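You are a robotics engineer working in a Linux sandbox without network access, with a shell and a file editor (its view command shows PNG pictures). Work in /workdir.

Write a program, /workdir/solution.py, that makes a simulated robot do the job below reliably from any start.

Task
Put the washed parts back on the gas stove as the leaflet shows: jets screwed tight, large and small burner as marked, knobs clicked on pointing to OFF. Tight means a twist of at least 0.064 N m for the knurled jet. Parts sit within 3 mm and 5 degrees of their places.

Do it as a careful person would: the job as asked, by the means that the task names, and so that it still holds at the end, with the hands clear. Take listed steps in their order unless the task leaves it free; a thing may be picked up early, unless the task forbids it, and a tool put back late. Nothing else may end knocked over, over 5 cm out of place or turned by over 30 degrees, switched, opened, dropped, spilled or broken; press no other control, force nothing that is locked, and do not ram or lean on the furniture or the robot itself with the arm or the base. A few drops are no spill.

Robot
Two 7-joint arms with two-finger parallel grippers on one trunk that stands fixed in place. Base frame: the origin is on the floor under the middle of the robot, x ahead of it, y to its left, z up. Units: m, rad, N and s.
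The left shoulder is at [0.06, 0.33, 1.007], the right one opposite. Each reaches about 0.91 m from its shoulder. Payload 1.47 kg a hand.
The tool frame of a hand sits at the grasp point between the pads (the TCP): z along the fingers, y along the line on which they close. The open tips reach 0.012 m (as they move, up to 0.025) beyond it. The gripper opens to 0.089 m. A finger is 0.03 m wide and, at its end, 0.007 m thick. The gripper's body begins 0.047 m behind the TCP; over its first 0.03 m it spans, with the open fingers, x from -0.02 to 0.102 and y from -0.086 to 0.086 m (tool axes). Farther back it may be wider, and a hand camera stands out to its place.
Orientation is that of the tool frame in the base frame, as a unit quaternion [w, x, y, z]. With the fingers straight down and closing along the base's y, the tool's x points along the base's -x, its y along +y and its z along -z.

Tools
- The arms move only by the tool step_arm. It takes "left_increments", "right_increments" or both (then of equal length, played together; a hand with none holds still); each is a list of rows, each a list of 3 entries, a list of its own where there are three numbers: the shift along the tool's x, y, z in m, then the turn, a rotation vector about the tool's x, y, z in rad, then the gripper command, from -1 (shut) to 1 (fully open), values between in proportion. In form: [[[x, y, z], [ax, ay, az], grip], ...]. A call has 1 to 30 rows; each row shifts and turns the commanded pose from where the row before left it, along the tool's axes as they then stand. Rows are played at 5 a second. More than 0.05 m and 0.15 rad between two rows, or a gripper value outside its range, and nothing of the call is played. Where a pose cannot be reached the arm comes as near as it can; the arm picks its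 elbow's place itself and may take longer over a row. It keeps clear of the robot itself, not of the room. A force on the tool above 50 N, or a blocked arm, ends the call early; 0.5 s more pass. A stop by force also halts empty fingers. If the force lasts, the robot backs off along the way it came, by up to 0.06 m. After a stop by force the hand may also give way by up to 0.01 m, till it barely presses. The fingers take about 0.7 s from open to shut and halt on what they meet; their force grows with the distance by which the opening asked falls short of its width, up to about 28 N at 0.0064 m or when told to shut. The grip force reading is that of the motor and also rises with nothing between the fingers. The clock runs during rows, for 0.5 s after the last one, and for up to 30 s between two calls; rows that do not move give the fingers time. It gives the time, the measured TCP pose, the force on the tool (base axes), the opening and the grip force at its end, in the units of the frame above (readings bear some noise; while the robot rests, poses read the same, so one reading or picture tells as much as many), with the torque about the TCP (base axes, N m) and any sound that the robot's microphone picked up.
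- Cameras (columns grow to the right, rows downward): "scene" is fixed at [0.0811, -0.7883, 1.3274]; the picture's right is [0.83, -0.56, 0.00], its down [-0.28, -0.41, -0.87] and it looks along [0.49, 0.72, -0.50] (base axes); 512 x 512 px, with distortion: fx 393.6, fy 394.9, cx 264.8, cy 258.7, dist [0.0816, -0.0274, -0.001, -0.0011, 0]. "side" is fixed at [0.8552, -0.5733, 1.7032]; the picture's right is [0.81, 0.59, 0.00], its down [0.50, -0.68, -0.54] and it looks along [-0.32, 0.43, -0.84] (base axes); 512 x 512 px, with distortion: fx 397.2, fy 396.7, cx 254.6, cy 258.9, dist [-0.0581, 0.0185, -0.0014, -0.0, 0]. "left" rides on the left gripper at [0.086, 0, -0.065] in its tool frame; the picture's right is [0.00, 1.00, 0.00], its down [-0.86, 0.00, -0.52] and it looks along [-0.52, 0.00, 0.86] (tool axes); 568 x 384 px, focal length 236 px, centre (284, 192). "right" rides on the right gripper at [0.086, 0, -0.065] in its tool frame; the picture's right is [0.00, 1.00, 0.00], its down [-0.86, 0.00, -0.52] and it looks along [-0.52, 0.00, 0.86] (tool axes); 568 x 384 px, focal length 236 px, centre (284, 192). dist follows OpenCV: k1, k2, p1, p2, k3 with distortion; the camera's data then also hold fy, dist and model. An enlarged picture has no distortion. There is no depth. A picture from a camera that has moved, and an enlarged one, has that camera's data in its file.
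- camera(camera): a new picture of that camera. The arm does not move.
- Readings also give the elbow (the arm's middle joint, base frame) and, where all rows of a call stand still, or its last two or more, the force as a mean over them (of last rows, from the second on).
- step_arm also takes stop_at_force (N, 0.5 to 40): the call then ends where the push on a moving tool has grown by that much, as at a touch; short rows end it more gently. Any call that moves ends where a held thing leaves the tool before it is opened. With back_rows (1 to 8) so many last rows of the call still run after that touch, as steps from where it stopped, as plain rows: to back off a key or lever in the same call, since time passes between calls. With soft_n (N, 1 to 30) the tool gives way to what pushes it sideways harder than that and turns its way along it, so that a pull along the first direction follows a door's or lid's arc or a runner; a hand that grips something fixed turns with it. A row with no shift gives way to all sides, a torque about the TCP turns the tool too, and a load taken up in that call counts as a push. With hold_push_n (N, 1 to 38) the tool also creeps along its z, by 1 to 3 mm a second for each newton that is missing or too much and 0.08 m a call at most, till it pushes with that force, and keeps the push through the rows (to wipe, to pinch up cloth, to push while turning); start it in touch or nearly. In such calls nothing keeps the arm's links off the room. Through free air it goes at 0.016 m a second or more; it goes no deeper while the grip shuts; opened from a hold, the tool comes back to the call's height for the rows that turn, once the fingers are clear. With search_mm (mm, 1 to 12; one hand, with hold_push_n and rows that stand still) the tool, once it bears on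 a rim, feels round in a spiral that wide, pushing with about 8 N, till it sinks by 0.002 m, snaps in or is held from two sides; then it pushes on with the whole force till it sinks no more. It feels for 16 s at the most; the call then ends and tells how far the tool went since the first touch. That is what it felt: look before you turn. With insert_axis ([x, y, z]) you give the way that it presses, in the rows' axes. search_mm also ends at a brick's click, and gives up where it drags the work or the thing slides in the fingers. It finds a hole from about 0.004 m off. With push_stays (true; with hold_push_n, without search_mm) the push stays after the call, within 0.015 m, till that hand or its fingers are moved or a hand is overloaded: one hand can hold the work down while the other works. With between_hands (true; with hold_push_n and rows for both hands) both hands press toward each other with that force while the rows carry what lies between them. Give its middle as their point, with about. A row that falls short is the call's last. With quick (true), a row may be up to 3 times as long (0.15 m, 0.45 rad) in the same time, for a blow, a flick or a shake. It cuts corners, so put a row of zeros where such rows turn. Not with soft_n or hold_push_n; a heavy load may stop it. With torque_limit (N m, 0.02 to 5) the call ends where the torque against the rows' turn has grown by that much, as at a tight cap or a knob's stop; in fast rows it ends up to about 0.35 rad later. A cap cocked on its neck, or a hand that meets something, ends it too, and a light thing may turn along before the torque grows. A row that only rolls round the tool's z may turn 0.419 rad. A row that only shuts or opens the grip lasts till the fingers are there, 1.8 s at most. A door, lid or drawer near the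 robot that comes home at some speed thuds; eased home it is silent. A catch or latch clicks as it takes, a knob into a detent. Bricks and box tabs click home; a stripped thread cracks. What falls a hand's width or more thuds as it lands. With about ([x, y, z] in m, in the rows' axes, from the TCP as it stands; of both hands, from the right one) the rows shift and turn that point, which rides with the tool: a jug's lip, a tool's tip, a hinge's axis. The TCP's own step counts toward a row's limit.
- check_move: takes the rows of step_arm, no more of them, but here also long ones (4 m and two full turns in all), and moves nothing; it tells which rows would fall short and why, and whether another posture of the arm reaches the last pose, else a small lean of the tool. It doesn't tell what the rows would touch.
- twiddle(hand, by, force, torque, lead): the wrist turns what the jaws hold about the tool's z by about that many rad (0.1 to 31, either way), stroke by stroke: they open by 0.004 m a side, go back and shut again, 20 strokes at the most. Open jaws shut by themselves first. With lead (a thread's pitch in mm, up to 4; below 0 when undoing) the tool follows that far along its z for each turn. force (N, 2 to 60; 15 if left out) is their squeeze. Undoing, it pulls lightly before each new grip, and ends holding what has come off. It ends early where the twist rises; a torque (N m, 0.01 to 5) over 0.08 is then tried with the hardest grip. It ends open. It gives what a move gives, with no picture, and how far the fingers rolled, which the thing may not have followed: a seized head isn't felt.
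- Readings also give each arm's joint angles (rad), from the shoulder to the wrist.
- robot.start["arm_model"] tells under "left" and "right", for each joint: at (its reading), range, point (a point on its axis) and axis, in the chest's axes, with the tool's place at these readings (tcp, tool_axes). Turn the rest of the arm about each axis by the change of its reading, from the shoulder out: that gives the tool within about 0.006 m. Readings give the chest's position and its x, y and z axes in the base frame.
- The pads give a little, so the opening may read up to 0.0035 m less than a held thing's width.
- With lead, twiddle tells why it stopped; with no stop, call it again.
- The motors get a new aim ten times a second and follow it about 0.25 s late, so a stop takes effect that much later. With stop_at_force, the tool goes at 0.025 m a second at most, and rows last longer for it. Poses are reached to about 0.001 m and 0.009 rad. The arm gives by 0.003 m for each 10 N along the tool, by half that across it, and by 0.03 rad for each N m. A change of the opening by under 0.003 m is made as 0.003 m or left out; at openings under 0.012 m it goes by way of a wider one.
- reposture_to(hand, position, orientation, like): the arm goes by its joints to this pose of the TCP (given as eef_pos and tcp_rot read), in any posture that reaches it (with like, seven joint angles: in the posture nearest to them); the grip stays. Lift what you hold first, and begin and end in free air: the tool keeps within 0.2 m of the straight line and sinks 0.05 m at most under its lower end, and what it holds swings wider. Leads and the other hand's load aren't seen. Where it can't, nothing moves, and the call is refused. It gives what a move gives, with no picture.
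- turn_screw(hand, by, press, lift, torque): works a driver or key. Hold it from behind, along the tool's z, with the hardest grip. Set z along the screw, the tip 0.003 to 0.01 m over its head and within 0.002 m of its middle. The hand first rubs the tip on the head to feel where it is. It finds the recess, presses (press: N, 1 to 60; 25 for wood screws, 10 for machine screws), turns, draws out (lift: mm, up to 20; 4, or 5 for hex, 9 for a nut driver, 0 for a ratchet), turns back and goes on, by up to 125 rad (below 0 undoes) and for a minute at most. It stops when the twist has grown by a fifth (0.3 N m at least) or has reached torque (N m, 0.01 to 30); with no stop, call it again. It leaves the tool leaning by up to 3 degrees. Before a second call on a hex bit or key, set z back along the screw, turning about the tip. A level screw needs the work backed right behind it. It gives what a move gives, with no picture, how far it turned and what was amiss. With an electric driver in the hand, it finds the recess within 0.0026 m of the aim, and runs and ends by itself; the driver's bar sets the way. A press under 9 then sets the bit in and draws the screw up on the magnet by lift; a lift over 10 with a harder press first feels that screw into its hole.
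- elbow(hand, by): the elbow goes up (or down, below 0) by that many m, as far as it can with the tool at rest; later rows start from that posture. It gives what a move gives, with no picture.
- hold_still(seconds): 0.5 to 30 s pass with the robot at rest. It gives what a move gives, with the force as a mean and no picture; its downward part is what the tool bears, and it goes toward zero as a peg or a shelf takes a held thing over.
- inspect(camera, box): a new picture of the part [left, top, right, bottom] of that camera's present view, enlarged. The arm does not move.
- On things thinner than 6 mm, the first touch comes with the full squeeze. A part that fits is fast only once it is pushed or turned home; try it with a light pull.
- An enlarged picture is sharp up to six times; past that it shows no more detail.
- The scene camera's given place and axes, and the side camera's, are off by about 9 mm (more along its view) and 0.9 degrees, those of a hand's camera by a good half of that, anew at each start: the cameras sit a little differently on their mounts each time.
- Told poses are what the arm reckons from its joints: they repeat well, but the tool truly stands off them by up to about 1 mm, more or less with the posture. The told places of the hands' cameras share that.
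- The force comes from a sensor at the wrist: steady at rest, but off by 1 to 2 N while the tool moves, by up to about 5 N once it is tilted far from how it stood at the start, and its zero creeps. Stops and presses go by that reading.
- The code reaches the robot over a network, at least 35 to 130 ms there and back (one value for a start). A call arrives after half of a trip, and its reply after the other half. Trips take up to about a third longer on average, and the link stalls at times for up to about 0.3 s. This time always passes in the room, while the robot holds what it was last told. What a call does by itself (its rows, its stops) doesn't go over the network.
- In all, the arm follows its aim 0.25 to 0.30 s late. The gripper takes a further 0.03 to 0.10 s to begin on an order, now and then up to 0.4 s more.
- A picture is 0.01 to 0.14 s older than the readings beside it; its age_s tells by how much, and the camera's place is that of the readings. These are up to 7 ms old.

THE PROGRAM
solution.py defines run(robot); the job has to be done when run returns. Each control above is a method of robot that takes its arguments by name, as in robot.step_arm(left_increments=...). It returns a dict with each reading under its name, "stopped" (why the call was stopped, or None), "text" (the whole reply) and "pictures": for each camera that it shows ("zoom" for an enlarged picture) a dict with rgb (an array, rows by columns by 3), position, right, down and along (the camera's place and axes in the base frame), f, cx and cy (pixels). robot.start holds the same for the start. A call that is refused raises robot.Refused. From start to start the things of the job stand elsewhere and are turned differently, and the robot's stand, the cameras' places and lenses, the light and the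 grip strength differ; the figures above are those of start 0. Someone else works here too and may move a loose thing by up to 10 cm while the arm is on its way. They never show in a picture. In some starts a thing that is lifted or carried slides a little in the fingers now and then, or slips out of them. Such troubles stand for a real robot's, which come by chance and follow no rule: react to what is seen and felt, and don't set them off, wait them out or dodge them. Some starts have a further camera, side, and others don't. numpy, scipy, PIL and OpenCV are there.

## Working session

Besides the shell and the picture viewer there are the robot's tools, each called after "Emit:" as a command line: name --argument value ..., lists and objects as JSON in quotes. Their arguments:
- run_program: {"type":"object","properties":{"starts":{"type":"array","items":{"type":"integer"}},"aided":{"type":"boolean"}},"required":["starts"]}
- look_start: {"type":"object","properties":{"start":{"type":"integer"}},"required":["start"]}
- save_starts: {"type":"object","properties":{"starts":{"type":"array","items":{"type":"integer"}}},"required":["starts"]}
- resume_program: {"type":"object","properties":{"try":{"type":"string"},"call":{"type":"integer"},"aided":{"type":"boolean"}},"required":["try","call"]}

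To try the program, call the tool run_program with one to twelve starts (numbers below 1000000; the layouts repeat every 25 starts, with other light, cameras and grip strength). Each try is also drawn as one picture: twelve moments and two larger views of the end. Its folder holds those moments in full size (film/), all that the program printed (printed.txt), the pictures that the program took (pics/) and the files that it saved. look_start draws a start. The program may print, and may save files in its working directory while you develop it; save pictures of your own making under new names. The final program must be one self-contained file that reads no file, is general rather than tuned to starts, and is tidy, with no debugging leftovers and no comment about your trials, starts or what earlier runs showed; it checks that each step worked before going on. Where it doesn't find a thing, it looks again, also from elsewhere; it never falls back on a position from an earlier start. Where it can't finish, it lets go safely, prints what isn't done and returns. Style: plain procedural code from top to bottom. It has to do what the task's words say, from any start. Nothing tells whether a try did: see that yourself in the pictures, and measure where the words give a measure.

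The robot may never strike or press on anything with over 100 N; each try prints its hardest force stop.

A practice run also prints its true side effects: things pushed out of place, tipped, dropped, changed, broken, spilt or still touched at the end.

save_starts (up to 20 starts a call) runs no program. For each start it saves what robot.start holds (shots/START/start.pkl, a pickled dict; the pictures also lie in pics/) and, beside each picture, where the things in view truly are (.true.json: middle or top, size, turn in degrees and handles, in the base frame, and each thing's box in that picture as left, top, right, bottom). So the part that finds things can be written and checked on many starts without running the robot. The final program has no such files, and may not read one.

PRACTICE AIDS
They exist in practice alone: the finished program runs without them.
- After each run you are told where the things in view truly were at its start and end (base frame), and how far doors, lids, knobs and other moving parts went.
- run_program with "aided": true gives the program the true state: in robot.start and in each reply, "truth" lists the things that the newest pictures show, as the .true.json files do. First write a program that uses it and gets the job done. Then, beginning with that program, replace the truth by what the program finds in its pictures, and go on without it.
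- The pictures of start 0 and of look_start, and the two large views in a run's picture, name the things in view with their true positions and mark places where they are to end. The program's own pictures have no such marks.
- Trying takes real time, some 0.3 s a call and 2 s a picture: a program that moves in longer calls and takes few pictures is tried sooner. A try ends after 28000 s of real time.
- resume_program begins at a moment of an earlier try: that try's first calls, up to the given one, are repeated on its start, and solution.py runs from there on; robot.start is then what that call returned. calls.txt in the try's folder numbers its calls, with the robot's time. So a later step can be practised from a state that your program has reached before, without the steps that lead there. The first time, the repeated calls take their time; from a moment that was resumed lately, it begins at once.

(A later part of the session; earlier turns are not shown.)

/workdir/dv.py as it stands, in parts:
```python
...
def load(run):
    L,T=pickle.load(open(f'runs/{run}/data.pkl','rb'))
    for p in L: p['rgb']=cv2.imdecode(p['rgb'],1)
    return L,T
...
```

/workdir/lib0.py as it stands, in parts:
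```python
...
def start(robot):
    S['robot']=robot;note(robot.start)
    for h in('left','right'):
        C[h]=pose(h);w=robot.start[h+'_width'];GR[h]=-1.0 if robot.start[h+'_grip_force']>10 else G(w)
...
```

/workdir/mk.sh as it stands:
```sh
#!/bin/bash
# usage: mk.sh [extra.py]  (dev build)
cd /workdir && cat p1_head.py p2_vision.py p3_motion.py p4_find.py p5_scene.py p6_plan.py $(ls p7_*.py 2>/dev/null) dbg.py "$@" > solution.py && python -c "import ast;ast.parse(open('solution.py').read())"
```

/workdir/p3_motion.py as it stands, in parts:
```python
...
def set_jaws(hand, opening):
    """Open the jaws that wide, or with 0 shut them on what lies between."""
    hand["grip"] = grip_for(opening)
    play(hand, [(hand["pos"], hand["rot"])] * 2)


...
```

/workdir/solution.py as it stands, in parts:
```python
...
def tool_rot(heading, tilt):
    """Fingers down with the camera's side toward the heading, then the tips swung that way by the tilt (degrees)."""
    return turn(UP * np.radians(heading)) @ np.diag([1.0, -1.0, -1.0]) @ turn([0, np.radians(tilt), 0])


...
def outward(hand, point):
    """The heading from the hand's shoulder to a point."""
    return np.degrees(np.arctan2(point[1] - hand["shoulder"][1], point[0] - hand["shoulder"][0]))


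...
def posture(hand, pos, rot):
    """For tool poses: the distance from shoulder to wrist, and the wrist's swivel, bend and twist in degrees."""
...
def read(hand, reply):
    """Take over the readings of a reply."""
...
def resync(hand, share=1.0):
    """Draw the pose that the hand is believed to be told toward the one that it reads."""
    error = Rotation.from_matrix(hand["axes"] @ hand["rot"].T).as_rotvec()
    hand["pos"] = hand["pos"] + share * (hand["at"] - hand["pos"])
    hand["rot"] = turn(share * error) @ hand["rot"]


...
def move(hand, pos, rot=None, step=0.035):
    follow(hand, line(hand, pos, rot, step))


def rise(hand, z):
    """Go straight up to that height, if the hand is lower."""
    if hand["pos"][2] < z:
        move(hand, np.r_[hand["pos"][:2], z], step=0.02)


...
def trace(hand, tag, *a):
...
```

```bash
cd /workdir && sed -n 366,382p runs/021_start14/log.txt | sed -E 's/\[ +/[/g; s/ +/ /g' | cut -c1-250; grep -n "large base" runs/021_start14/log.txt | grep -v plan | cut -c1-200; ls runs/021_start14/ov* | tail -8
```

```text
 651.8 r n4 at [0.6277 -0.2237 0.8769] h0 t1 err [-0.5 -0.2 -1.3] F [-0.7 0.6 -1.1] T [-0.14 -0.07 -0.04] w 4.4 q [9 24 -1 101 13 54 -1] e0.01 est 0.505 [12 54 0] 
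 654.9 r n12 at [0.6284 -0.223 0.8411] h0 t1 err [-0.2 0.2 -1.3] F [-0.3 0.9 -0.9] T [-0.19 -0.01 -0.02] w 4.4 q [9 27 -1 103 14 49 -1] e0.01 est 0.499 [13 49 1] {'stop_at_force': 5} 
 657.4 r n7 at [0.6286 -0.2228 0.8377] h0 t1 err [-0. 0.4 1.3] F [-0.6 0.3 -0.2] T [-0.11 -0.07 0.01] w 4.4 q [9 28 -1 103 14 49 -1] e0.01 est 0.499 [13 49 1] {'stop_at_force': 5} stopped in row 7 (right hand): the force on the tool changed by as muc
# r !down dish[[0.6283 -0.1556 0.8078] l0.4 y0 s-1.00] [0.4574 0.6242 -0.3318] True
 658.7 r n2 at [0.6286 -0.2228 0.8377] h0 t1 err [-0. 0.4 0. ] F [-0.3 0.6 -0.2] T [-0.08 -0.02 -0.03] w 20.0 q [9 28 -1 103 14 49 -1] e0.01 est 0.499 [13 49 1] 
 660.8 r n7 at [0.6282 -0.2231 0.8532] h0 t1 err [-0.4 0.1 0.5] F [-0.2 0.7 -0.5] T [-0.09 -0.01 -0.03] w 20.0 q [9 26 -1 102 13 51 -1] e0.00 est 0.501 [12 50 0] 
 663.0 r n7 at [0.6286 -0.2233 0.8605] h0 t1 err [-0. -0.1 -0.3] F [-0.1 0.9 -0.1] T [-0.14 0.01 -0.02] w 20.0 q [9 26 -1 102 13 52 -1] e0.01 est 0.503 [12 52 0] 
 665.5 r n7 at [0.6286 -0.2233 0.8605] h0 t1 err [-0. -0.1 -0.3] F [-0.2 0.9 0. ] T [-0.14 -0.01 -0.03] w 88.9 q [9 26 -1 102 13 52 -1] e0.01 est 0.503 [12 52 0] 
 668.3 r n10 at [0.594 -0.179 0.949] h0 t1 err [-0.4 0. -0.1] F [-0.5 0.5 0. ] T [-0.08 -0.04 -0.03] w 88.9 q [12 15 0 102 11 61 7] e0.00 est 0.501 [11 61 -7] 
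# locate dish[[0.6287 -0.1556 0.8086] l0.8 y0 s0.44] dish[[0.6288 -0.1557 0.8088] l0.0 y0 s0.41]
# r !placed dish[[0.6288 -0.1557 0.8088] l0.0 y0 s0.41] [0.8974 0.5162 0.6795] 0.412 True ov109
# r plan cost 0.0 gap 8 pick h-15 t0 end h30 t0 -> large base[[0.6284 0.0281 0.8111] l0.0 y0 s-1.00] 1.1511 2
 673.0 r n17 at [0.6059 -0.4853 0.8655] h-15 t-0 err [-0.3 0.1 -0.9] F [-0.2 0.8 -0.1] T [-0.12 -0.03 -0.01] w 88.9 q [-5 25 -13 102 6 54 -5] e0.02 est 0.503 [-1 54 0] 
# r !look large base[[0.6458 -0.4972 0.7502] l0.6 y-0 s0.41] ov110
# r TROUBLE the large base is not where it was
 675.0 r n4 at [0.6059 -0.4852 0.8655] h-15 t-0 err [-0.3 0.2 -0.9] F [-0.6 0.6 -0.1] T [-0.09 -0.08 -0.02] w 88.9 q [-5 25 -13 102 6 54 -5] e0.02 est 0.503 [-1 54 0] 
 676.1 r n2 at [0.6059 -0.4852 0.8655] h-15 t-0 err [-0.3 0.2 -0.9] F [-0.4 0.7 -0.1] T [-0.11 -0.04 -0.01] w 88.9 q [-5 25 -13 102 6 54 -5] e0.02 est 0.503 [-1 54 0] 
29:# l seen large base[[0.4757 0.364  0.7536] l2.2 y-1 s0.17]
30:# l seen large base[[0.4077 0.3739 0.7466] l6.3 y0 s0.17]
37:# l seen large base[[0.6755 0.3656 0.747 ] l9.6 y1 s0.06]
44:# l seen large base[[0.6657 0.1865 0.7578] l10.2 y2 s0.07]
72:# r seen large base[[ 0.6466 -0.4977  0.7506] l0.7 y0 s0.50]
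379:# r !look large base[[ 0.6458 -0.4972  0.7502] l0.6 y-0 s0.41] ov110
380:# r TROUBLE the large base is not where it was
388:# r seen large base[[ 0.552  -0.4944  0.7496] l15.5 y-0 s0.16]
396:# r seen large base[[ 0.6467 -0.4968  0.7505] l0.5 y0 s0.74]
424:# r !look large base[[ 0.6456 -0.497   0.7499] l0.8 y-0 s0.43] ov144
425:# r TROUBLE the large base is not where it was
433:# r seen large base[[ 0.552  -0.4952  0.7506] l13.3 y-0 s0.15]
441:# r seen large base[[ 0.6467 -0.4969  0.7506] l0.5 y-0 s0.73]
477:# r !look large base[[ 0.6457 -0.4971  0.7501] l0.7 y-0 s0.43] ov183
478:# r TROUBLE the large base is not where it was
486:# r seen large base[[ 0.5495 -0.4952  0.7548] l11.7 y0 s0.16]
497:# r seen large base[[ 0.6463 -0.4967  0.7505] l0.4 y0 s0.74]
526:# r !look large base[[ 0.6458 -0.4971  0.75  ] l0.8 y-0 s0.44] ov221
527:# r TROUBLE the large base is not where it was
533:# r STOPPED the large base could not be put in its place
runs/021_start14/ov_105.jpg
runs/021_start14/ov_106.jpg
runs/021_start14/ov_107.jpg
runs/021_start14/ov_109.jpg
runs/021_start14/ov_110.jpg
runs/021_start14/ov_144.jpg
runs/021_start14/ov_183.jpg
runs/021_start14/ov_221.jpg
```

```bash
cd /workdir && (sed -n 474,488p runs/021_start15/log.txt; echo ....; sed -n 660,674p runs/021_start15/log.txt; echo ....; sed -n 822,864p runs/021_start15/log.txt | grep -v "^  "; grep knob runs/021_start15/log.txt | head) | grep -v locate | sed -E 's/\[ +/[/g; s/ +/ /g; s/ F \[[^]]*\] T \[[^]]*\]//' | cut -c1-330
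```

```text
# l !near large ring[[0.6691 0.4414 0.7492] l0.1 y-0 s0.73] ov120
# l !hover large ring[[0.6693 0.4415 0.7499] l0.0 y-0 s0.68] ov120
 804.6 l n8 at [0.67 0.4417 0.7903] h15 t-0 err [0.7 0.3 0.1] w 74.0 q [19 48 -38 87 33 57 -15] e-0.09 est 0.545 [0 51 5] 
 806.0 l n4 at [0.6688 0.4414 0.7912] h15 t-0 err [0.2 0.2 1. ] w 74.0 q [19 48 -39 88 33 57 -15] e-0.09 est 0.544 [0 51 5] 
 807.5 l n5 at [0.6696 0.4414 0.7783] h15 t-0 err [0.4 0.2 0.6] w 74.0 q [18 49 -38 88 34 55 -15] e-0.09 est 0.545 [0 49 4] {'stop_at_force': 4} 
 809.5 l n7 at [0.6694 0.4414 0.7725] h15 t-0 err [0.2 0.2 0.8] w 74.0 q [18 50 -37 88 34 55 -15] e-0.09 est 0.544 [0 49 5] {'stop_at_force': 4} 
 811.4 l n2 at [0.6693 0.4414 0.7723] h15 t-0 err [0.1 0.2 0.6] w 57.6 q [18 50 -37 88 34 55 -15] e-0.09 est 0.544 [0 49 5] 
 814.4 l n12 at [0.6696 0.441 0.8298] h15 t-0 err [0.4 -0.2 0.1] w 57.6 q [19 44 -39 87 30 60 -13] e-0.09 est 0.548 [0 55 5] {'stop_at_force': 8} 
 815.8 l n4 at [0.6695 0.441 0.8294] h15 t-0 err [0.3 -0.2 -0.3] w 57.6 q [19 44 -39 87 30 60 -13] e-0.09 est 0.549 [0 55 5] 
# l !hold large ring[[0.6692 0.4408 0.8064] l0.1 y15 s0.73] moved [-0.3585 0.2495 0.5464] [-0.0597 0.2504 0. ] ov121
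 817.6 l n21 at [0.6696 0.4407 0.8752] h14 t0 err [34.6 341. 0.1] w 12.8 q [19 41 -41 85 28 65 -12] e-0.08 est 0.555 [0 61 4] stopped in row 6 (left hand): the held thing left the tool; the commanded pose is now the 
# l TROUBLE the left arm was stopped on its way
 819.0 l n4 at [0.6695 0.4408 0.8753] h14 t0 err [-0.1 0.1 0.1] w 0.0 q [19 41 -41 85 28 65 -12] e-0.08 est 0.555 [0 61 4] 
....
 1073.3 l n7 at [0.5648 0.4166 0.7795] h75 t24 err [-0.2 0.7 -1.4] w 60.4 q [141 -28 -142 122 -63 45 118] e0.09 est 0.402 [45 33 106] {'stop_at_force': 4} 
 1075.4 l n2 at [0.5653 0.416 0.7793] h75 t24 err [0.3 0.1 -1.6] w 44.4 q [141 -28 -142 122 -63 45 119] e0.09 est 0.403 [44 33 106] 
 1078.4 l n12 at [0.5644 0.4159 0.8377] h75 t24 err [-0.6 -0. -0.3] w 44.4 q [137 -20 -137 122 -53 48 110] e0.07 est 0.405 [38 39 99] {'stop_at_force': 8} 
 1079.8 l n4 at [0.5643 0.4159 0.8373] h75 t24 err [-0.7 -0. -0.7] w 44.4 q [137 -20 -138 122 -53 48 110] e0.07 est 0.405 [38 39 99] 
# l !hold small cap[[0.5641 0.4142 0.8084] l0.1 y75 s0.54] moved [-0.8916 0.269 -0.0746] [-0.004 -0.0363 -0.0018] ov177
 1086.1 l n27 at [0.654 -0.0775 0.8856] h-30 t24 err [0.6 -1.2 -0.9] w 44.4 q [176 -55 -121 81 -64 51 38] e0.13 est 0.555 [4 32 8] 
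# l !mate small ring[[0.7005 -0.102 0.8403] l0.0 y0 s0.56] [1.2823 0.3226 -0. ] ov178
 1087.3 l n0 at [0.654 -0.0774 0.8855] h-30 t24 err [0.3 -0.5 -0.5] w 44.4 q [176 -55 -121 81 -64 51 38] e0.13 est 0.555 [4 32 8] ELBOW left hand out of reach, approached as far as the arm can: row 1
 1089.7 l n8 at [0.68 -0.0919 0.892 ] h-30 t24 err [-22.1 10.8 -0.2] w 44.4 q [176 -80 -89 69 -95 75 36] e0.14 est 0.587 [3 38 7] left hand out of reach, approached as far as the arm can: row 5 (row 5: joint 1 at its end (1 is at the shoulder); short by 0.024 m and 0.0 rad)
 1091.2 l n9 at [0.6801 -0.0905 0.8961] h-30 t24 err [0.1 1.4 -103.9] w 44.4 q [175 -78 -91 69 -93 73 36] e0.14 est 0.586 [3 38 7] left hand out of reach, approached as far as the arm can: row 1 (row 1: joint 1 at its end (1 is at the shoulder); short by 0.012 m and 0.0 rad)
 1092.1 l n0 at [0.6804 -0.0899 0.8967] h-30 t24 err [0.3 0.6 0.6] w 44.4 q [175 -77 -94 69 -91 72 36] e0.14 est 0.586 [3 38 6] ELBOW left hand out of reach, approached as far as the arm can: row 1
 1093.5 l n8 at [0.6819 -0.0907 0.8963] h-30 t24 err [-20.2 12. 4.1] w 44.4 q [175 -79 -91 69 -93 74 36] e0.14 est 0.587 [3 39 7] left hand out of reach, approached as far as the arm can: row 4 (row 4: joint 1 at its end (1 is at the shoulder); short by 0.013 m and 0.0 rad)
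# l TROUBLE the left arm was stopped on its way
 1094.9 l n4 at [0.6819 -0.0905 0.8964] h-30 t24 err [0. 0.2 0.1] w 44.4 q [175 -79 -91 69 -93 74 36] e0.14 est 0.587 [3 39 7] 
....
# r !down support[[0.6992 -0.0994 0.8064] l0.2 y45 s-1.00] [0.707 0.445 -0.4611] True
# r !placed support[[0.6989 -0.0992 0.8063] l0.0 y45 s0.53] [0.3247 0.755 -0.6088] 0.5299 True ov224
# r TROUBLE no way was found to take hold of the knob
# r seen knob[[0.4487 -0.1828 0.7453] l26.9 y77 s0.50]
# r seen knob[[0.869 -0.2375 0.741 ] l12.3 y17 s0.06]
# r seen knob[[0.8699 -0.0225 0.7538] l22.7 y-91 s0.06]
# l seen knob[[0.8662 0.0203 0.7423] l15.5 y-94 s0.20]
# l seen knob[[0.6054 0.1901 0.7521] l12.1 y-179 s0.04]
# l seen knob[[0.4512 0.3799 0.7466] l26.0 y-176 s0.47]
# l TROUBLE no way was found to take hold of the knob
# l STOPPED the knob could not be put in its place
# l seen knob[[0.451 0.3804 0.7456] l26.5 y-177 s0.47]
# l seen knob[[0.6942 0.2434 0.7736] l27.8 y-142 s0.09]
# l seen knob[[0.7419 0.2391 0.7625] l13.7 y44 s0.05]
# l seen knob[[0.7605 0.2614 0.7686] l25.6 y-50 s0.09]
# l seen knob[[0.7627 0.2596 0.7676] l22.4 y132 s0.09]
# l seen knob[[0.6801 0.2711 0.7718] l23.0 y-131 s0.09]
# r seen knob[[0.4501 -0.1843 0.7446] l26.3 y78 s0.52]
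# l seen knob[[0.4505 0.3804 0.7454] l25.9 y-176 s0.47]
# l seen knob[[0.6945 0.2435 0.7738] l28.0 y-141 s0.09]
# l seen knob[[0.7544 0.3052 0.7756] l29.8 y-143 s0.08]
```

View /workdir/runs/021_start14/ov_110.jpg

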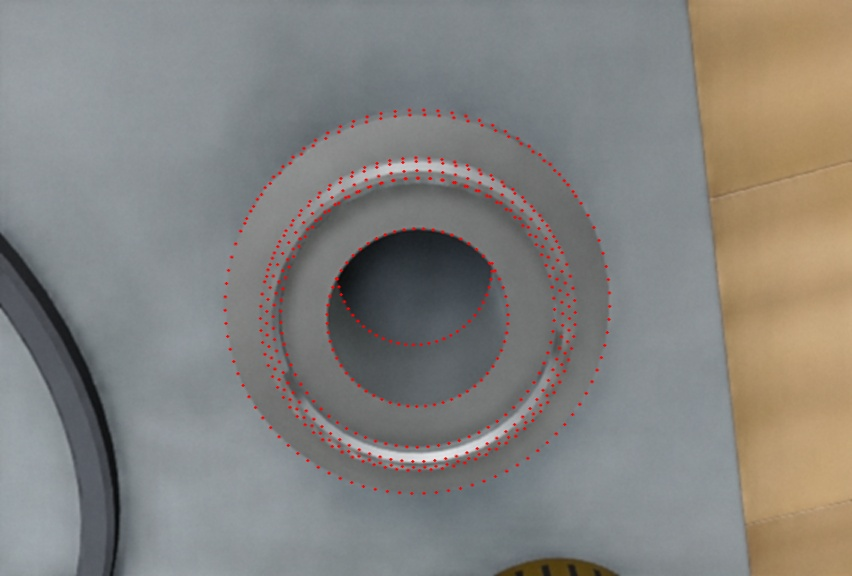

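```bash
cd /workdir && grep -h "STOPPED" runs/020*/log.txt | cut -c1-400; cat ptest.py; cat tr.py; python - <<'E'
import pickle,numpy as np
s=pickle.load(open('shots/0/start.pkl','rb'))
m=s['arm_model']
for h in ('left','right'):
    print(h,{k:np.round(v,4).tolist() for k,v in m[h].items()})
E
```

```text
# l STOPPED the large cap could not be put in its place
# r STOPPED it found no way there; nothing moved
# r STOPPED the large cap could not be put in its place
# r STOPPED the small cap could not be put in its place
# r STOPPED the large cap could not be put in its place
# l STOPPED it found no way there; nothing moved
# r STOPPED the large cap could not be put in its place
import sys,time,pickle,tr
for f in 'p1_head p2_vision p3_motion p4_find p5_scene p6_plan'.split(): exec(open(f+'.py').read())
np.set_printoptions(precision=3,suppress=True,linewidth=200)
def trace(*a):
    global LAST;LAST=a
KIND={'knurled jet':'jet','drip dish':'dish','gas knob':'knob','pan support':'support'}
def kind(n): return KIND.get(n) or n.replace('burner ','').replace('flame ','')
def make_scene(n):
    s=pickle.load(open(f'shots/{n}/start.pkl','rb'))
    class R: start=s
    T=tr.truth(n);c=[t for t in T if 'stove' in t['name']][0]['centre']
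    scene=dict(hands=[make_hand(R,'left'),make_hand(R,'right')],stove=dict(pos=np.array([c[0]+0.03,c[1],0.808]),rot=np.eye(3)),parts=[],busy=None)
    for t in T:
        k=kind(t['name'])
        if k not in STOCK: continue
        rot=turn(UP*np.radians(t['yaw']+(45 if k=='support' else 90 if k=='knob' else 0)))
        z=t['foot_top_z'][0]
        if t['tilt']==90: rot=turn(UP*np.radians(LY))@turn([0,np.pi/2,0]);z=0.74
        elif t['tilt']>2: rot=turn([0,np.radians(t['tilt'])*(-1 if t['centre'][0]<c[0] else 1),0])@rot;z=0.74
        scene['parts'].append(dict(resting(k,np.r_[t['centre'][:2],z],rot),seated=False))
    return scene
import os
LY=float(os.environ.get('LY',0));ONLY=os.environ.get('ONLY')
if __name__=='__main__':
  for n in map(int,sys.argv[1:]):
    scene=make_scene(n);print('---',n,scene['stove']['pos'])
    for name in('jet','dish','base','ring','cap','support','knob'):
        for size,post,stem in zip(('large','small'),POSTS,STEMS):
            k=name if name in STOCK else size+' '+name
            fixed=fixture(scene,*(('stem',stem) if name=='knob' else ('post',post)))
            seat=seat_for(scene,k,fixed)
            part=min((p for p in scene['parts'] if p['kind']==k and not p['seated']),key=lambda p:-np.sign(post[1])*p['pos'][1])
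            while 1:
                t0=time.time()
                try: p=plan_for(scene,part,seat)
                except Trouble as e: print('!!!!',e);part.update(pos=seat['pos'],rot=seat['rot'],seated=True);break
                if ONLY and name!=ONLY and p['target'] is seat: part.update(pos=seat['pos'],rot=seat['rot'],seated=True);break
                h=p['hand'];g=part['rot'].T@p['rot']
                print('%-10s %s cost %.1f gap %.0f t%4.0f | pick h%4.0f t%3.0f %s | place h%4.0f t%3.0f %s %.1fs'%(k,h['name'][0],LAST[3],p['gap']*1e3,np.degrees(np.arctan2(g[2,0],-g[2,2])),heading_of(p['rot']),tilt_of(p['rot']),np.round(posture(h,p['pos'],p['rot']),2),heading_of(p['end_rot']),tilt_of(p['end_rot']),'' if p['target'] is seat else 'STOP %s l%.0f'%(in_stove_frame(scene,p['target']['pos']),lean(p['target']['rot'])),time.time()-t0))
                part.update(pos=p['target']['pos'],rot=p['target']['rot'])
                if p['target'] is seat: part['seated']=True;break
import json,glob,sys,pickle
def truth(n):
    T={}
    for f in sorted(glob.glob(f'shots/{n}/pics/*.true.json')):
        for t in json.load(open(f))['things']:
            T[(t['name'],tuple(t['centre']))]=t
    return sorted(T.values(),key=lambda t:(t['name'],t['centre'][1]))
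if __name__=='__main__':
  for n in sys.argv[1:]:
    s=pickle.load(open(f'shots/{n}/start.pkl','rb'))
    print('---',n,list(s['pictures']),s['left_eef_pos'],s['right_eef_pos'],s['chest position'])
    for t in truth(n):
        print('  ',t['name'],t['centre'],t['size'],t['yaw'],t['tilt'],t['foot_top_z'],{k:v for k,v in t.items() if k not in('name','centre','size','yaw','tilt','foot_top_z','box')})Traceback (most recent call last):
  File "<stdin>", line 5, in <module>
    return _wrapfunc(a, 'round', decimals=decimals, out=out)
    return _wrapit(obj, method, *args, **kwds)
    result = getattr(arr, method)(*args, **kwds)
numpy._core._exceptions._UFuncOutputCastingError: Cannot cast ufunc 'multiply' output from dtype('float64') to dtype('bool') with casting rule 'same_kind'
```

Emit:
save_starts --starts '[12,13,14,15,16,17]'

```text
shots/12: start.pkl, pics/000_scene.true.json, pics/000_right.true.json, pics/000_left.true.json, pics/000_side.true.json
shots/13: start.pkl, pics/000_scene.true.json, pics/000_right.true.json, pics/000_left.true.json, pics/000_side.true.json
shots/14: start.pkl, pics/000_scene.true.json, pics/000_right.true.json, pics/000_left.true.json, pics/000_side.true.json
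shots/15: start.pkl, pics/000_scene.true.json, pics/000_right.true.json, pics/000_left.true.json, pics/000_side.true.json
shots/16: start.pkl, pics/000_scene.true.json, pics/000_right.true.json, pics/000_left.true.json, pics/000_side.true.json
shots/17: start.pkl, pics/000_scene.true.json, pics/000_right.true.json, pics/000_left.true.json, pics/000_side.true.json
```

```bash
cd /workdir && python - <<'E'
import pickle,numpy as np,re,glob
s=pickle.load(open('shots/0/start.pkl','rb'))
m=s['arm_model']
for k,v in m['right'].items():
    try: print(k,np.round(np.array(v,float),3).tolist())
    except Exception as e: print(k,v)
pat=re.compile(r'^\s+([\d.]+) ([lr]) n(\d+) at \[([^\]]*)\] h(-?\d+) t(-?\d+).* q \[([^\]]*)\] e(-?[\d.]+) est ([\d.]+) \[([^\]]*)\](.*)')
n=0
for f in sorted(glob.glob('runs/021*/log.txt')):
    last={}
    for l in open(f):
        g=pat.match(l)
        if not g: continue
        q=np.array(g[7].split(),int);h=g[2]
        cur=(g[1],np.array(g[4].split(),float).round(2),g[5],g[6],q,g[8],g[9])
        if h in last and (abs(q[2])>90)and not(abs(last[h][4][2])>90):
            p=last[h];n+=1
            print(f[9:16],h,cur[0],p[1],'h%s t%s'%p[2:4],p[4][:4],'e',p[5],'->',cur[1],'h%s t%s'%cur[2:4],q[:4],'e',cur[5],cur[6],g[11][:14].strip())
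        last[h]=cur
E
```

```text
at [1.028, -0.374, -0.351, 1.992, -0.125, 1.501, -2.433]
range [[-3.054, 3.054], [-2.025, 2.059], [-3.054, 3.054], [-0.052, 3.159], [-3.054, 3.054], [-1.658, 3.107], [-3.054, 3.054]]
point [[0.06, -0.33, 0.0], [0.06, -0.33, 0.0], [0.005, -0.422, 0.273], [0.044, -0.392, 0.291], [0.314, -0.173, 0.344], [0.314, -0.173, 0.344], [0.372, -0.124, 0.247]]
axis [[0.0, 0.0, 1.0], [-0.856, 0.516, 0.0], [-0.188, -0.312, 0.931], [-0.639, 0.759, 0.126], [0.758, 0.649, -0.068], [-0.65, 0.76, 0.001], [0.001, 0.002, -1.0]]
slides [0.0, 0.0, 0.0, 0.0, 0.0, 0.0, 0.0]
tcp [0.372, -0.123, 0.098]
tool_axes [[-1.0, 0.0, -0.001], [0.0, 1.0, 0.002], [0.001, 0.002, -1.0]]
start12 r 42.1 [ 0.52 -0.07  1.  ] h30 t-0 [ 95  40 -87  97] e 0.15 -> [ 0.42 -0.45  1.06] h-0 t0 [  98   34 -132  120] e 0.14 0.425 
start12 l 96.2 [0.64 0.3  1.02] h-0 t31 [104 -50 -80 115] e 0.21 -> [0.64 0.06 1.02] h-0 t31 [147 -43 -96  98] e 0.16 0.495 
start12 r 364.8 [ 0.37 -0.27  0.79] h15 t40 [-35 -16  55 167] e 0.07 -> [ 0.46 -0.25  0.85] h15 t0 [ 143  -42 -110  110] e -0.12 0.341 
start12 r 410.4 [ 0.42 -0.45  1.06] h0 t0 [105 -45 -79  94] e -0.14 -> [ 0.42 -0.45  1.06] h0 t-0 [ 106  -25 -101   91] e -0.08 0.426 ELBOW  right
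start12 r 516.3 [ 0.37 -0.27  0.79] h15 t40 [-34 -16  54 167] e 0.07 -> [ 0.45 -0.25  0.85] h15 t0 [ 144  -41 -111  110] e -0.12 0.340 
start12 r 562.6 [ 0.42 -0.45  1.06] h0 t0 [104 -45 -79  94] e -0.14 -> [ 0.42 -0.45  1.06] h0 t0 [ 105  -26 -100   91] e -0.08 0.425 ELBOW  right
start12 r 667.0 [ 0.37 -0.27  0.79] h15 t40 [-36 -17  57 167] e 0.07 -> [ 0.46 -0.25  0.85] h14 t-0 [ 144  -41 -111  109] e -0.12 0.342 
start12 r 712.9 [ 0.42 -0.45  1.06] h-0 t-0 [105 -44 -80  93] e -0.14 -> [ 0.42 -0.45  1.06] h-0 t-0 [ 107  -24 -103   90] e -0.08 0.428 ELBOW  right
start12 r 819.7 [ 0.37 -0.27  0.79] h15 t40 [-35 -16  55 167] e 0.07 -> [ 0.46 -0.25  0.85] h15 t0 [ 143  -41 -111  110] e -0.12 0.340 
start12 r 864.7 [ 0.42 -0.45  1.06] h0 t0 [105 -45 -79  94] e -0.14 -> [ 0.42 -0.45  1.06] h0 t0 [ 105  -26 -100   91] e -0.08 0.426 ELBOW  right
start13 l 86.1 [0.62 0.25 1.02] h-0 t31 [ 97 -16 -84 120] e 0.08 -> [0.75 0.25 1.02] h-0 t31 [ 144  -36 -121   88] e 0.11 0.537 
start14 r 33.0 [ 0.5  -0.11  0.91] h91 t35 [113 -58 -89 128] e -0.23 -> [ 0.5  -0.07  0.88] h116 t0 [ 144  -43 -101  112] e -0.17 0.452 
start14 l 815.0 [0.62 0.06 1.02] h0 t31 [-27  21  65 104] e 0.09 -> [0.62 0.3  1.02] h0 t31 [-94  19 102 123] e 0.09 0.410 
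start15 l 86.3 [0.56 0.35 1.02] h-0 t31 [ 57 -28 -56 135] e 0.12 -> [0.69 0.35 1.02] h-0 t31 [ 118  -20 -114  109] e 0.08 0.472 
start15 l 1051.0 [0.42 0.45 1.06] h0 t-0 [ 27 -25 -37 121] e 0.08 -> [0.52 0.48 0.84] h-60 t24 [  89  -30 -113  127] e 0.12 0.402 
start15 l 1091.2 [ 0.68 -0.09  0.89] h-30 t24 [176 -80 -89  69] e 0.14 -> [ 0.68 -0.09  0.9 ] h-30 t24 [175 -78 -91  69] e 0.14 0.586 left hand o
start15 l 1106.0 [0.56 0.42 0.89] h75 t24 [107 -61 -85 117] e 0.23 -> [0.56 0.42 0.79] h75 t24 [111 -67 -97 120] e 0.24 0.403 {'stop_at_for
start15 l 1381.8 [0.69 0.35 1.02] h-0 t31 [-61  19  64 109] e 0.08 -> [0.56 0.35 1.02] h-0 t31 [-126   26  127  135] e 0.11 0.355 
start16 r 43.9 [ 0.51 -0.06  1.  ] h30 t0 [ 96  38 -87  98] e 0.15 -> [ 0.42 -0.45  1.06] h0 t-0 [  99   33 -132  120] e 0.13 0.426 
start16 l 101.0 [0.64 0.3  1.02] h-0 t31 [104 -53 -78 115] e 0.21 -> [0.64 0.06 1.02] h-0 t31 [146 -44 -94  98] e 0.16 0.494 
start17 l 88.3 [0.56 0.3  1.02] h-0 t31 [ 70 -31 -60 133] e 0.13 -> [0.69 0.3  1.02] h-0 t31 [ 120  -25 -109  106] e 0.10 0.475 
```

```bash
cd /workdir && grep -n "37[89]\.\|38[01]\." runs/021_start12/calls.txt | cut -c1-160 | head; cp solution.py sol_021.py
cat > exp2.py <<'E'

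def usual(hand, pos, rot):
    _, swivel, bend, twist = posture(hand, pos, rot)
    s = hand["side"]
    return np.radians([-s * outward(hand, pos - 0.25 * rot[:, 2]), 15, 0, 110, -s * swivel, bend, s * twist])
def unwind(hand, pos=None, rot=None):
    pos = hand["pos"] if pos is None else pos
    rot = hand["rot"] if rot is None else rot
    x, y, z, w = Rotation.from_matrix(rot).as_quat()
    like = usual(hand, pos, rot)
    try:
        read(hand, hand["robot"].reposture_to(hand=hand["name"], position=pos.tolist(), orientation=[w, x, y, z], like=like.tolist()))
        resync(hand)
        trace(hand, "play", 0, "REPOSTURE %s" % np.degrees(like).round())
    except hand["robot"].Refused as e:
        trace(hand, "REFUSED", e)
def mv(hand, p, r):
    try: move(hand, np.array(p), r)
    except Trouble as t: trace(hand, "T", t)
def run(robot):
    st = robot.start
    hs = []
    for name, y in (("left", 0.33), ("right", -0.33)):
        h = dict(robot=robot, name=name, side=1 if name == "left" else -1, shoulder=np.array([0.06, y, 1.007]), grip=1.0, bias=np.zeros(3))
        read(h, st); h.update(pos=h["at"], rot=h["axes"]); hs.append(h)
    L, R = hs
    R["grip"] = -1.0
    trace(R, "play", 0, "START")
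    r = robot.check_move(right_increments=[[(R["rot"].T @ np.array([0, 0, 0.03])).tolist(), [0, 0, 0], -1], [(R["rot"].T @ np.array([0.19, 0.1, 0])).tolist(), [0, 0, 0], -1]])
    print({k: v for k, v in r.items() if k != "pictures"})
    rise(R, 1.0)
    unwind(R)
    for p, hd, t in (((0.456, -0.252, 0.84), 15, 0), ((0.65, -0.15, 0.86), 15, 0), ((0.45, -0.5, 0.86), -40, 0), ((0.65, 0.03, 0.9), 30, 20), ((0.42, -0.1, 0.86), 90, 20), ((0.7, -0.15, 0.9), 0, 20),
                     ((0.42, -0.45, 1.06), 0, 0), ((0.6, -0.1, 1.02), 0, 31), ((0.55, -0.4, 1.02), 0, 31), ((0.7, -0.4, 1.02), 0, 31)):
        mv(R, p, tool_rot(hd, t))
        if abs(R["joints"][2]) > 1.0:
            rise(R, 1.0); unwind(R)
    unwind(R, np.array([0.42, -0.45, 1.06]), tool_rot(0, 0))
    unwind(L, np.array([0.42, 0.45, 1.06]), tool_rot(0, 0))
    for p, hd, t in (((0.52, 0.48, 0.86), -60, 24), ((0.565, 0.416, 0.86), 75, 24), ((0.654, -0.0775, 0.9), -30, 24), ((0.42, 0.45, 1.06), 0, 0), ((0.56, 0.35, 1.02), 0, 31), ((0.69, 0.35, 1.02), 0, 31), ((0.69, 0.06, 1.02), 0, 31), ((0.45, 0.06, 1.02), 0, 31), ((0.45, 0.2, 0.9), -80, 86), ((0.55, 0.15, 0.92), 60, 40)):
        mv(L, p, tool_rot(hd, t))
        if abs(L["joints"][2]) > 1.0 or L["joints"][5] < 0:
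            rise(L, 1.0); unwind(L)
E
./mk.sh exp2.py
```

```text
231:231 378.3 s step_arm
232:232 379.6 s step_arm
233:233 379.7 s inspect
234:234 381.4 s elbow
```

Emit:
resume_program --try "021_start12" --call 232

```text
start 12: the program crashed; ended at 391 s after 8 calls; force stops 0; side effects: stove jet0 is still touched; picture: runs/023_start12/film.png
truly, at the start (base frame, m): gas stove middle [0.619, -0.06, 0.787], turned -90.0 degrees; drip dish middle [0.485, 0.23, 0.756], turned -90.0 degrees; large burner base middle [0.716, -0.504, 0.767], turned -90.0 degrees; large flame ring middle [0.59, 0.37, 0.755], turned -90.0 degrees; large burner cap middle [0.494, -0.506, 0.756], turned -47.0 degrees; pan support middle [0.665, 0.235, 0.782], turned -90.0 degrees; drip dish middle [0.485, -0.35, 0.756], turned -90.0 degrees; small burner base middle [0.695, 0.37, 0.767], turned -90.0 degrees; small flame ring middle [0.398, -0.485, 0.753], turned -23.0 degrees; small burner cap middle [0.439, 0.383, 0.756], turned -119.0 degrees; pan support middle [0.665, -0.355, 0.782], turned -90.0 degrees; knurled jet middle [0.456, -0.251, 0.759], turned 96.0 degrees; gas knob middle [0.397, 0.117, 0.758], turned 16.0 degrees; knurled jet middle [0.415, -0.083, 0.759], turned -23.0 degrees; gas knob middle [0.444, 0.005, 0.761], turned -120.0 degrees; draining board middle [0.58, -0.06, 0.748], turned -90.0 degrees
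truly, at the end (base frame, m): gas stove middle [0.619, -0.06, 0.787], turned -90.0 degrees; drip dish middle [0.485, 0.23, 0.756], turned -90.0 degrees; large burner base middle [0.716, -0.504, 0.767], turned -90.0 degrees; large flame ring middle [0.59, 0.37, 0.755], turned -90.0 degrees; large burner cap middle [0.494, -0.506, 0.756], turned -47.0 degrees; pan support middle [0.665, 0.235, 0.782], turned -90.0 degrees; drip dish middle [0.485, -0.35, 0.756], turned -90.0 degrees; small burner base middle [0.695, 0.37, 0.767], turned -90.0 degrees; small flame ring middle [0.397, -0.485, 0.753], turned -23.0 degrees; small burner cap middle [0.439, 0.383, 0.756], turned -119.0 degrees; pan support middle [0.665, -0.355, 0.782], turned -90.0 degrees; knurled jet middle [0.591, -0.181, 0.887], turned 95.0 degrees; gas knob middle [0.397, 0.117, 0.758], turned 16.0 degrees; knurled jet middle [0.649, 0.032, 0.825], turned -7.0 degrees; gas knob middle [0.444, 0.005, 0.761], turned -120.0 degrees; draining board middle [0.58, -0.06, 0.748], turned -90.0 degrees
{'stopped': None, 'text': 'right hand would fall short: row 2 (row 2: joint 1, 6 at its end (1 is at the shoulder); short by 0.055 m and 0.0 rad; another posture of the arm reaches the last pose)', 'right hand would fall short': 'row 2 (row 2: joint 1, 6 at its end (1 is at the shoulder); short by 0.055 m and 0.0 rad; another posture of the arm reaches the last pose)'}
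Traceback (most recent call last):
  File "solution.py", line 1661, in run
    rise(R, 1.0); unwind(R)
    ~~~~^^^^^^^^
  File "solution.py", line 574, in rise
    move(hand, np.r_[hand["pos"][:2], z], step=0.02)
    ~~~~^^^^^^^^^^^^^^^^^^^^^^^^^^^^^^^^^^^^^^^^^^^^
  File "solution.py", line 568, in move
    follow(hand, line(hand, pos, rot, step))
    ~~~~~~^^^^^^^^^^^^^^^^^^^^^^^^^^^^^^^^^^
  File "solution.py", line 562, in follow
    raise Trouble("the %s arm was stopped on its way" % hand["name"])
<run_path>.Trouble: the right arm was stopped on its way
```

```bash
cd /workdir && cat runs/023_start12/log.txt | sed -E 's/\[ +/[/g; s/ +/ /g; s/ F \[[^]]*\] T \[[^]]*\]//' | cut -c1-250
```

```text
 379.6 r n0 at [0.4552 -0.2519 0.8386] h15 t0 err [0. 0. 0.] w 14.8 q [144 -43 -111 111 133 -60 -142] e-0.12 est 0.336 [0 39 4] START 
 382.7 r n12 at [0.4553 -0.2526 0.9996] h15 t0 err [0.1 -0.7 -0.4] w 14.8 q [138 -36 -99 95 144 -81 -151] e-0.11 est 0.405 [0 68 4] 
# r REFUSED it found no way there; nothing moved
 384.9 r n8 at [0.4559 -0.2523 0.8395] h15 t0 err [-0.1 -0.3 -0.5] w 14.8 q [144 -43 -112 111 134 -60 -142] e-0.12 est 0.337 [0 40 4] 
 387.9 r n12 at [0.4555 -0.2526 0.9998] h15 t0 err [-0.5 -0.6 -0.2] w 14.8 q [139 -36 -99 95 144 -81 -151] e-0.11 est 0.405 [0 68 4] 
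# r REFUSED it found no way there; nothing moved
 390.0 r n11 at [0.5915 -0.1818 0.9004] h15 t0 err [-58.5 -31.8 40.4] w 14.8 q [175 -72 -101 47 111 -95 -154] e-0.05 est 0.494 [0 57 0] right hand out of reach, approached as far as the arm can: row 6 (row 6: joint 1, 6 at its end (1 is at the should
# r T the right arm was stopped on its way
 390.8 r n8 at [0.5901 -0.1823 0.9097] h15 t1 err [-1.4 -0.5 -90.3] w 14.8 q [175 -71 -100 47 111 -96 -154] e-0.05 est 0.495 [0 58 0] right hand out of reach, approached as far as the arm can: row 1 (row 1: joint 1, 6 at its end (1 is at the shoulder
```

```bash
cd /workdir && python - <<'E'
s=open('exp2.py').read()
a=s.index('    r = robot.check_move');b=s.index('    for p, hd, t in (((0.456')
s=s[:a]+'''    mv(R, (0.42, -0.45, 1.06), tool_rot(0, 0))
    unwind(R)
    mv(R, (0.4557, -0.2517, 0.84), tool_rot(15, 0))
    if R["joints"][5] < 0:
        mv(R, (0.4557, -0.2517, 0.7825), tool_rot(15, 0)); set_jaws(R, 0.03); mv(R, (0.4557, -0.2517, 1.0), tool_rot(15, 0))
        unwind(R)
        if R["joints"][5] < 0:
            mv(R, (0.42, -0.45, 1.06), tool_rot(0, 0)); unwind(R)
        mv(R, (0.4557, -0.2517, 0.84), tool_rot(15, 0)); mv(R, (0.4557, -0.2517, 0.7816), tool_rot(15, 0)); set_jaws(R, 0)
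'''+s[b:]
s=s.replace('rise(R, 1.0); unwind(R)','mv(R, np.r_[R["pos"][:2], max(1.0, R["pos"][2])], R["rot"]); unwind(R)').replace('rise(L, 1.0); unwind(L)','mv(L, np.r_[L["pos"][:2], max(1.0, L["pos"][2])], L["rot"]); unwind(L)')
s=s.replace('((0.456, -0.252, 0.84), 15, 0), ((0.65, -0.15, 0.86), 15, 0), ((0.45, -0.5, 0.86), -40, 0)','((0.456, -0.252, 0.9), 15, 0), ((0.65, -0.15, 0.9), 15, 0), ((0.45, -0.5, 0.9), -40, 0)').replace('((0.42, -0.1, 0.86), 90, 20)','((0.42, -0.1, 0.9), 90, 20)')
s=s.replace('((0.52, 0.48, 0.86), -60, 24), ((0.565, 0.416, 0.86), 75, 24)','((0.52, 0.48, 0.9), -60, 24), ((0.565, 0.416, 0.9), 75, 24)').replace('((0.45, 0.2, 0.9), -80, 86)','((0.45, 0.2, 0.95), -80, 86)').replace('    unwind(L, np.array([0.42, 0.45','    mv(L, (0.42, 0.45, 1.06), tool_rot(0, 0))\n    unwind(L, np.array([0.42, 0.45').replace('    unwind(R, np.array([0.42, -0.45','    mv(R, (0.42, -0.45, 1.06), tool_rot(0, 0))\n    unwind(R, np.array([0.42, -0.45')
open('exp2.py','w').write(s)
E
./mk.sh exp2.py
```

```text
(no output)
```

Emit:
resume_program --try "021_start12" --call 232

```text
start 12: the program ran to its end; ended at 491 s after 38 calls; force stops 0; side effects: stove jet0 is still touched; picture: runs/024_start12/film.png
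truly, at the start (base frame, m): gas stove middle [0.619, -0.06, 0.787], turned -90.0 degrees; drip dish middle [0.485, 0.23, 0.756], turned -90.0 degrees; large burner base middle [0.716, -0.504, 0.767], turned -90.0 degrees; large flame ring middle [0.59, 0.37, 0.755], turned -90.0 degrees; large burner cap middle [0.494, -0.506, 0.756], turned -47.0 degrees; pan support middle [0.665, 0.235, 0.782], turned -90.0 degrees; drip dish middle [0.485, -0.35, 0.756], turned -90.0 degrees; small burner base middle [0.695, 0.37, 0.767], turned -90.0 degrees; small flame ring middle [0.398, -0.485, 0.753], turned -23.0 degrees; small burner cap middle [0.439, 0.383, 0.756], turned -119.0 degrees; pan support middle [0.665, -0.355, 0.782], turned -90.0 degrees; knurled jet middle [0.456, -0.251, 0.759], turned 96.0 degrees; gas knob middle [0.397, 0.117, 0.758], turned 16.0 degrees; knurled jet middle [0.415, -0.083, 0.759], turned -23.0 degrees; gas knob middle [0.444, 0.005, 0.761], turned -120.0 degrees; draining board middle [0.58, -0.06, 0.748], turned -90.0 degrees
truly, at the end (base frame, m): gas stove middle [0.619, -0.06, 0.787], turned -90.0 degrees; drip dish middle [0.485, 0.23, 0.756], turned -90.0 degrees; large burner base middle [0.716, -0.504, 0.767], turned -90.0 degrees; large flame ring middle [0.59, 0.37, 0.755], turned -90.0 degrees; large burner cap middle [0.494, -0.506, 0.756], turned -47.0 degrees; pan support middle [0.665, 0.235, 0.782], turned -90.0 degrees; drip dish middle [0.485, -0.35, 0.756], turned -90.0 degrees; small burner base middle [0.695, 0.37, 0.767], turned -90.0 degrees; small flame ring middle [0.397, -0.485, 0.753], turned -23.0 degrees; small burner cap middle [0.439, 0.383, 0.756], turned -119.0 degrees; pan support middle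 [0.665, -0.355, 0.782], turned -90.0 degrees; knurled jet middle [0.419, -0.45, 1.033], turned 79.0 degrees; gas knob middle [0.397, 0.117, 0.758], turned 16.0 degrees; knurled jet middle [0.649, 0.032, 0.825], turned -7.0 degrees; gas knob middle [0.444, 0.005, 0.761], turned -120.0 degrees; draining board middle [0.58, -0.06, 0.748], turned -90.0 degrees
```

```bash
cd /workdir && d=$(ls -d runs/*_start12 | tail -1); echo $d; cat $d/log.txt | sed -E 's/\[ +/[/g; s/ +/ /g; s/ F \[[^]]*\] T \[[^]]*\]//;s/ err \[[^]]*\]//' | cut -c1-170
```

```text
runs/024_start12
 379.6 r n0 at [0.4552 -0.2519 0.8386] h15 t0 w 14.8 q [144 -43 -111 111 133 -60 -142] e-0.12 est 0.336 [0 39 4] START 
 382.6 r n12 at [0.4194 -0.4505 1.0595] h0 t0 w 14.8 q [103 -35 -88 92 145 -89 -164] e-0.11 est 0.425 [0 78 19] 
# r REFUSED it found no way there; nothing moved
 385.6 r n12 at [0.4551 -0.2516 0.8399] h15 t-0 w 14.8 q [143 -45 -109 111 131 -62 -140] e-0.13 est 0.337 [0 40 3] 
 387.2 r n5 at [0.4553 -0.2517 0.7827] h15 t-0 w 14.8 q [147 -48 -116 113 126 -56 -136] e-0.13 est 0.328 [0 29 3] 
 388.4 r n2 at [0.4553 -0.2517 0.7827] h15 t-0 w 29.6 q [147 -48 -116 113 126 -56 -136] e-0.13 est 0.328 [0 29 3] 
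 390.9 r n10 at [0.4551 -0.2521 1.0002] h15 t-0 w 29.6 q [138 -38 -97 95 142 -82 -149] e-0.12 est 0.406 [0 68 4] 
 395.6 r n0 at [0.4553 -0.2518 1. ] h15 t0 w 29.6 q [12 -14 -1 126 0 68 -4] e-0.00 est 0.405 [0 68 4] REPOSTURE [11. 15. 0. 110. 0. 68. -4.] 
 397.7 r n8 at [0.4557 -0.2525 0.8398] h15 t-0 w 29.6 q [11 -1 0 141 0 40 -4] e0.00 est 0.337 [0 40 4] 
 399.3 r n5 at [0.4555 -0.2519 0.7815] h15 t-0 w 29.6 q [11 8 0 143 0 29 -4] e-0.00 est 0.328 [0 29 4] 
 400.7 r n2 at [0.4555 -0.2519 0.7814] h15 t-0 w 14.8 q [11 8 0 143 0 29 -4] e-0.00 est 0.328 [0 29 4] 
 402.6 r n7 at [0.4566 -0.2521 0.8996] h15 t-0 w 14.8 q [11 -7 0 137 0 51 -4] e0.00 est 0.357 [0 51 4] 
 405.2 r n10 at [0.6498 -0.1496 0.8995] h15 t-0 w 14.8 q [15 32 3 84 -2 64 3] e-0.00 est 0.559 [0 64 -2] 
 408.8 r n15 at [0.4505 -0.5002 0.9006] h-40 t-0 w 14.8 q [-6 -3 -18 132 -1 51 17] e-0.01 est 0.378 [0 51 -16] 
 413.4 r n20 at [0.6492 0.0301 0.8987] h30 t20 w 14.8 q [23 34 11 89 -11 38 8] e-0.02 est 0.543 [-1 37 -3] 
 416.1 r n11 at [0.4199 -0.1002 0.9 ] h90 t20 w 14.8 q [-6 -9 32 140 34 44 -89] e0.02 est 0.333 [28 42 83] 
 419.5 r n14 at [0.7007 -0.1498 0.8992] h0 t20 w 14.8 q [11 29 7 95 -15 37 27] e-0.02 est 0.523 [-9 37 -23] 
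 423.3 r n16 at [0.4215 -0.4505 1.0609] h0 t-0 w 14.8 q [-11 -19 -6 121 -2 78 -17] e-0.01 est 0.429 [0 78 18] 
 426.9 r n15 at [0.6001 -0.0999 1.0193] h0 t31 w 14.8 q [2 3 25 115 -25 36 43] e-0.01 est 0.448 [-23 35 -40] 
 429.9 r n12 at [0.5501 -0.3996 1.0203] h0 t31 w 14.8 q [-4 -16 -5 137 7 29 -14] e-0.01 est 0.357 [10 29 15] 
 432.0 r n8 at [0.7006 -0.3993 1.0197] h0 t31 w 14.8 q [-3 12 -5 105 9 32 -13] e0.01 est 0.490 [7 32 11] 
 435.0 r n12 at [0.4205 -0.4505 1.06 ] h0 t0 w 14.8 q [-8 -20 -9 121 -3 78 -16] e-0.02 est 0.426 [0 78 19] 
 436.0 r n0 at [0.4197 -0.4505 1.0599] h0 t0 w 14.8 q [-17 -19 -1 121 0 78 -19] e-0.00 est 0.426 [0 78 19] REPOSTURE [-18. 15. 0. 110. 0. 78. -18.] 
 437.3 l n4 at [0.4199 0.45 1.0607] h-0 t0 w 88.4 q [21 -24 -32 121 -12 80 -7] e0.07 est 0.426 [0 78 -19] 
 438.9 l n0 at [0.4197 0.4498 1.0597] h-0 t0 w 88.4 q [-17 -19 -1 121 0 78 -18] e0.00 est 0.426 [0 78 -19] REPOSTURE [-18. 15. 0. 110. -0. 78. -18.] 
 442.2 l n14 at [0.5203 0.4804 0.9002] h-60 t24 w 88.4 q [-11 7 -16 122 32 54 -108] e-0.01 est 0.414 [-30 53 -105] 
 446.9 l n20 at [0.5649 0.4165 0.8993] h75 t24 w 88.4 q [1 9 -3 121 -32 47 94] e0.00 est 0.419 [32 47 93] 
 451.0 l n18 at [0.6531 -0.0768 0.8987] h-30 t24 w 88.4 q [14 41 28 83 -31 39 23] e0.06 est 0.557 [4 35 7] 
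 455.8 l n21 at [0.4209 0.4507 1.0598] h-0 t0 w 88.4 q [-28 -19 8 121 3 78 -21] e-0.02 est 0.427 [0 78 -19] 
 458.2 l n9 at [0.5608 0.3504 1.0193] h-0 t31 w 88.4 q [-20 -15 17 136 12 28 -12] e-0.02 est 0.361 [-3 28 -4] 
 460.1 l n7 at [0.6906 0.3496 1.0195] h-0 t31 w 88.4 q [-21 10 19 109 -4 31 1] e0.02 est 0.477 [-2 31 -3] 
 463.1 l n12 at [0.6898 0.0599 1.0194] h-0 t31 w 88.4 q [8 23 23 90 -33 44 45] e0.04 est 0.538 [20 41 38] 
 465.7 l n10 at [0.45 0.0607 1.0193] h-0 t31 w 88.4 q [12 -19 27 135 -18 39 51] e-0.05 est 0.363 [31 42 58] 
 470.3 l n20 at [0.4503 0.2008 0.9497] h-80 t86 w 88.4 q [118 -53 -133 124 -123 -59 29] e0.15 est 0.293 [-81 91 -148] 
 471.8 l n5 at [0.45 0.1998 0.9995] h-80 t86 w 88.4 q [116 -45 -129 125 -119 -63 34] e0.14 est 0.290 [-81 92 -140] 
 477.0 l n0 at [0.4499 0.2003 0.9999] h-80 t86 w 88.4 q [-9 -1 -10 143 81 92 -143] e0.00 est 0.289 [-81 92 -141] REPOSTURE [-18. 15. 0. 110. 81. 92. -141.] 
 482.8 l n26 at [0.5496 0.1495 0.9203] h60 t40 w 88.4 q [-120 -54 137 67 173 -69 -87] e-0.06 est 0.455 [45 66 118] 
 484.6 l n6 at [0.5495 0.1494 1.0001] h60 t40 w 88.4 q [-126 -49 144 56 166 -80 -89] e-0.04 est 0.479 [42 74 111] 
 490.7 l n0 at [0.5505 0.1498 0.9999] h60 t40 w 88.4 q [34 10 2 105 -42 75 112] e0.00 est 0.480 [41 74 111] REPOSTURE [38. 15. 0. 110. -42. 74. 111.] 
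```

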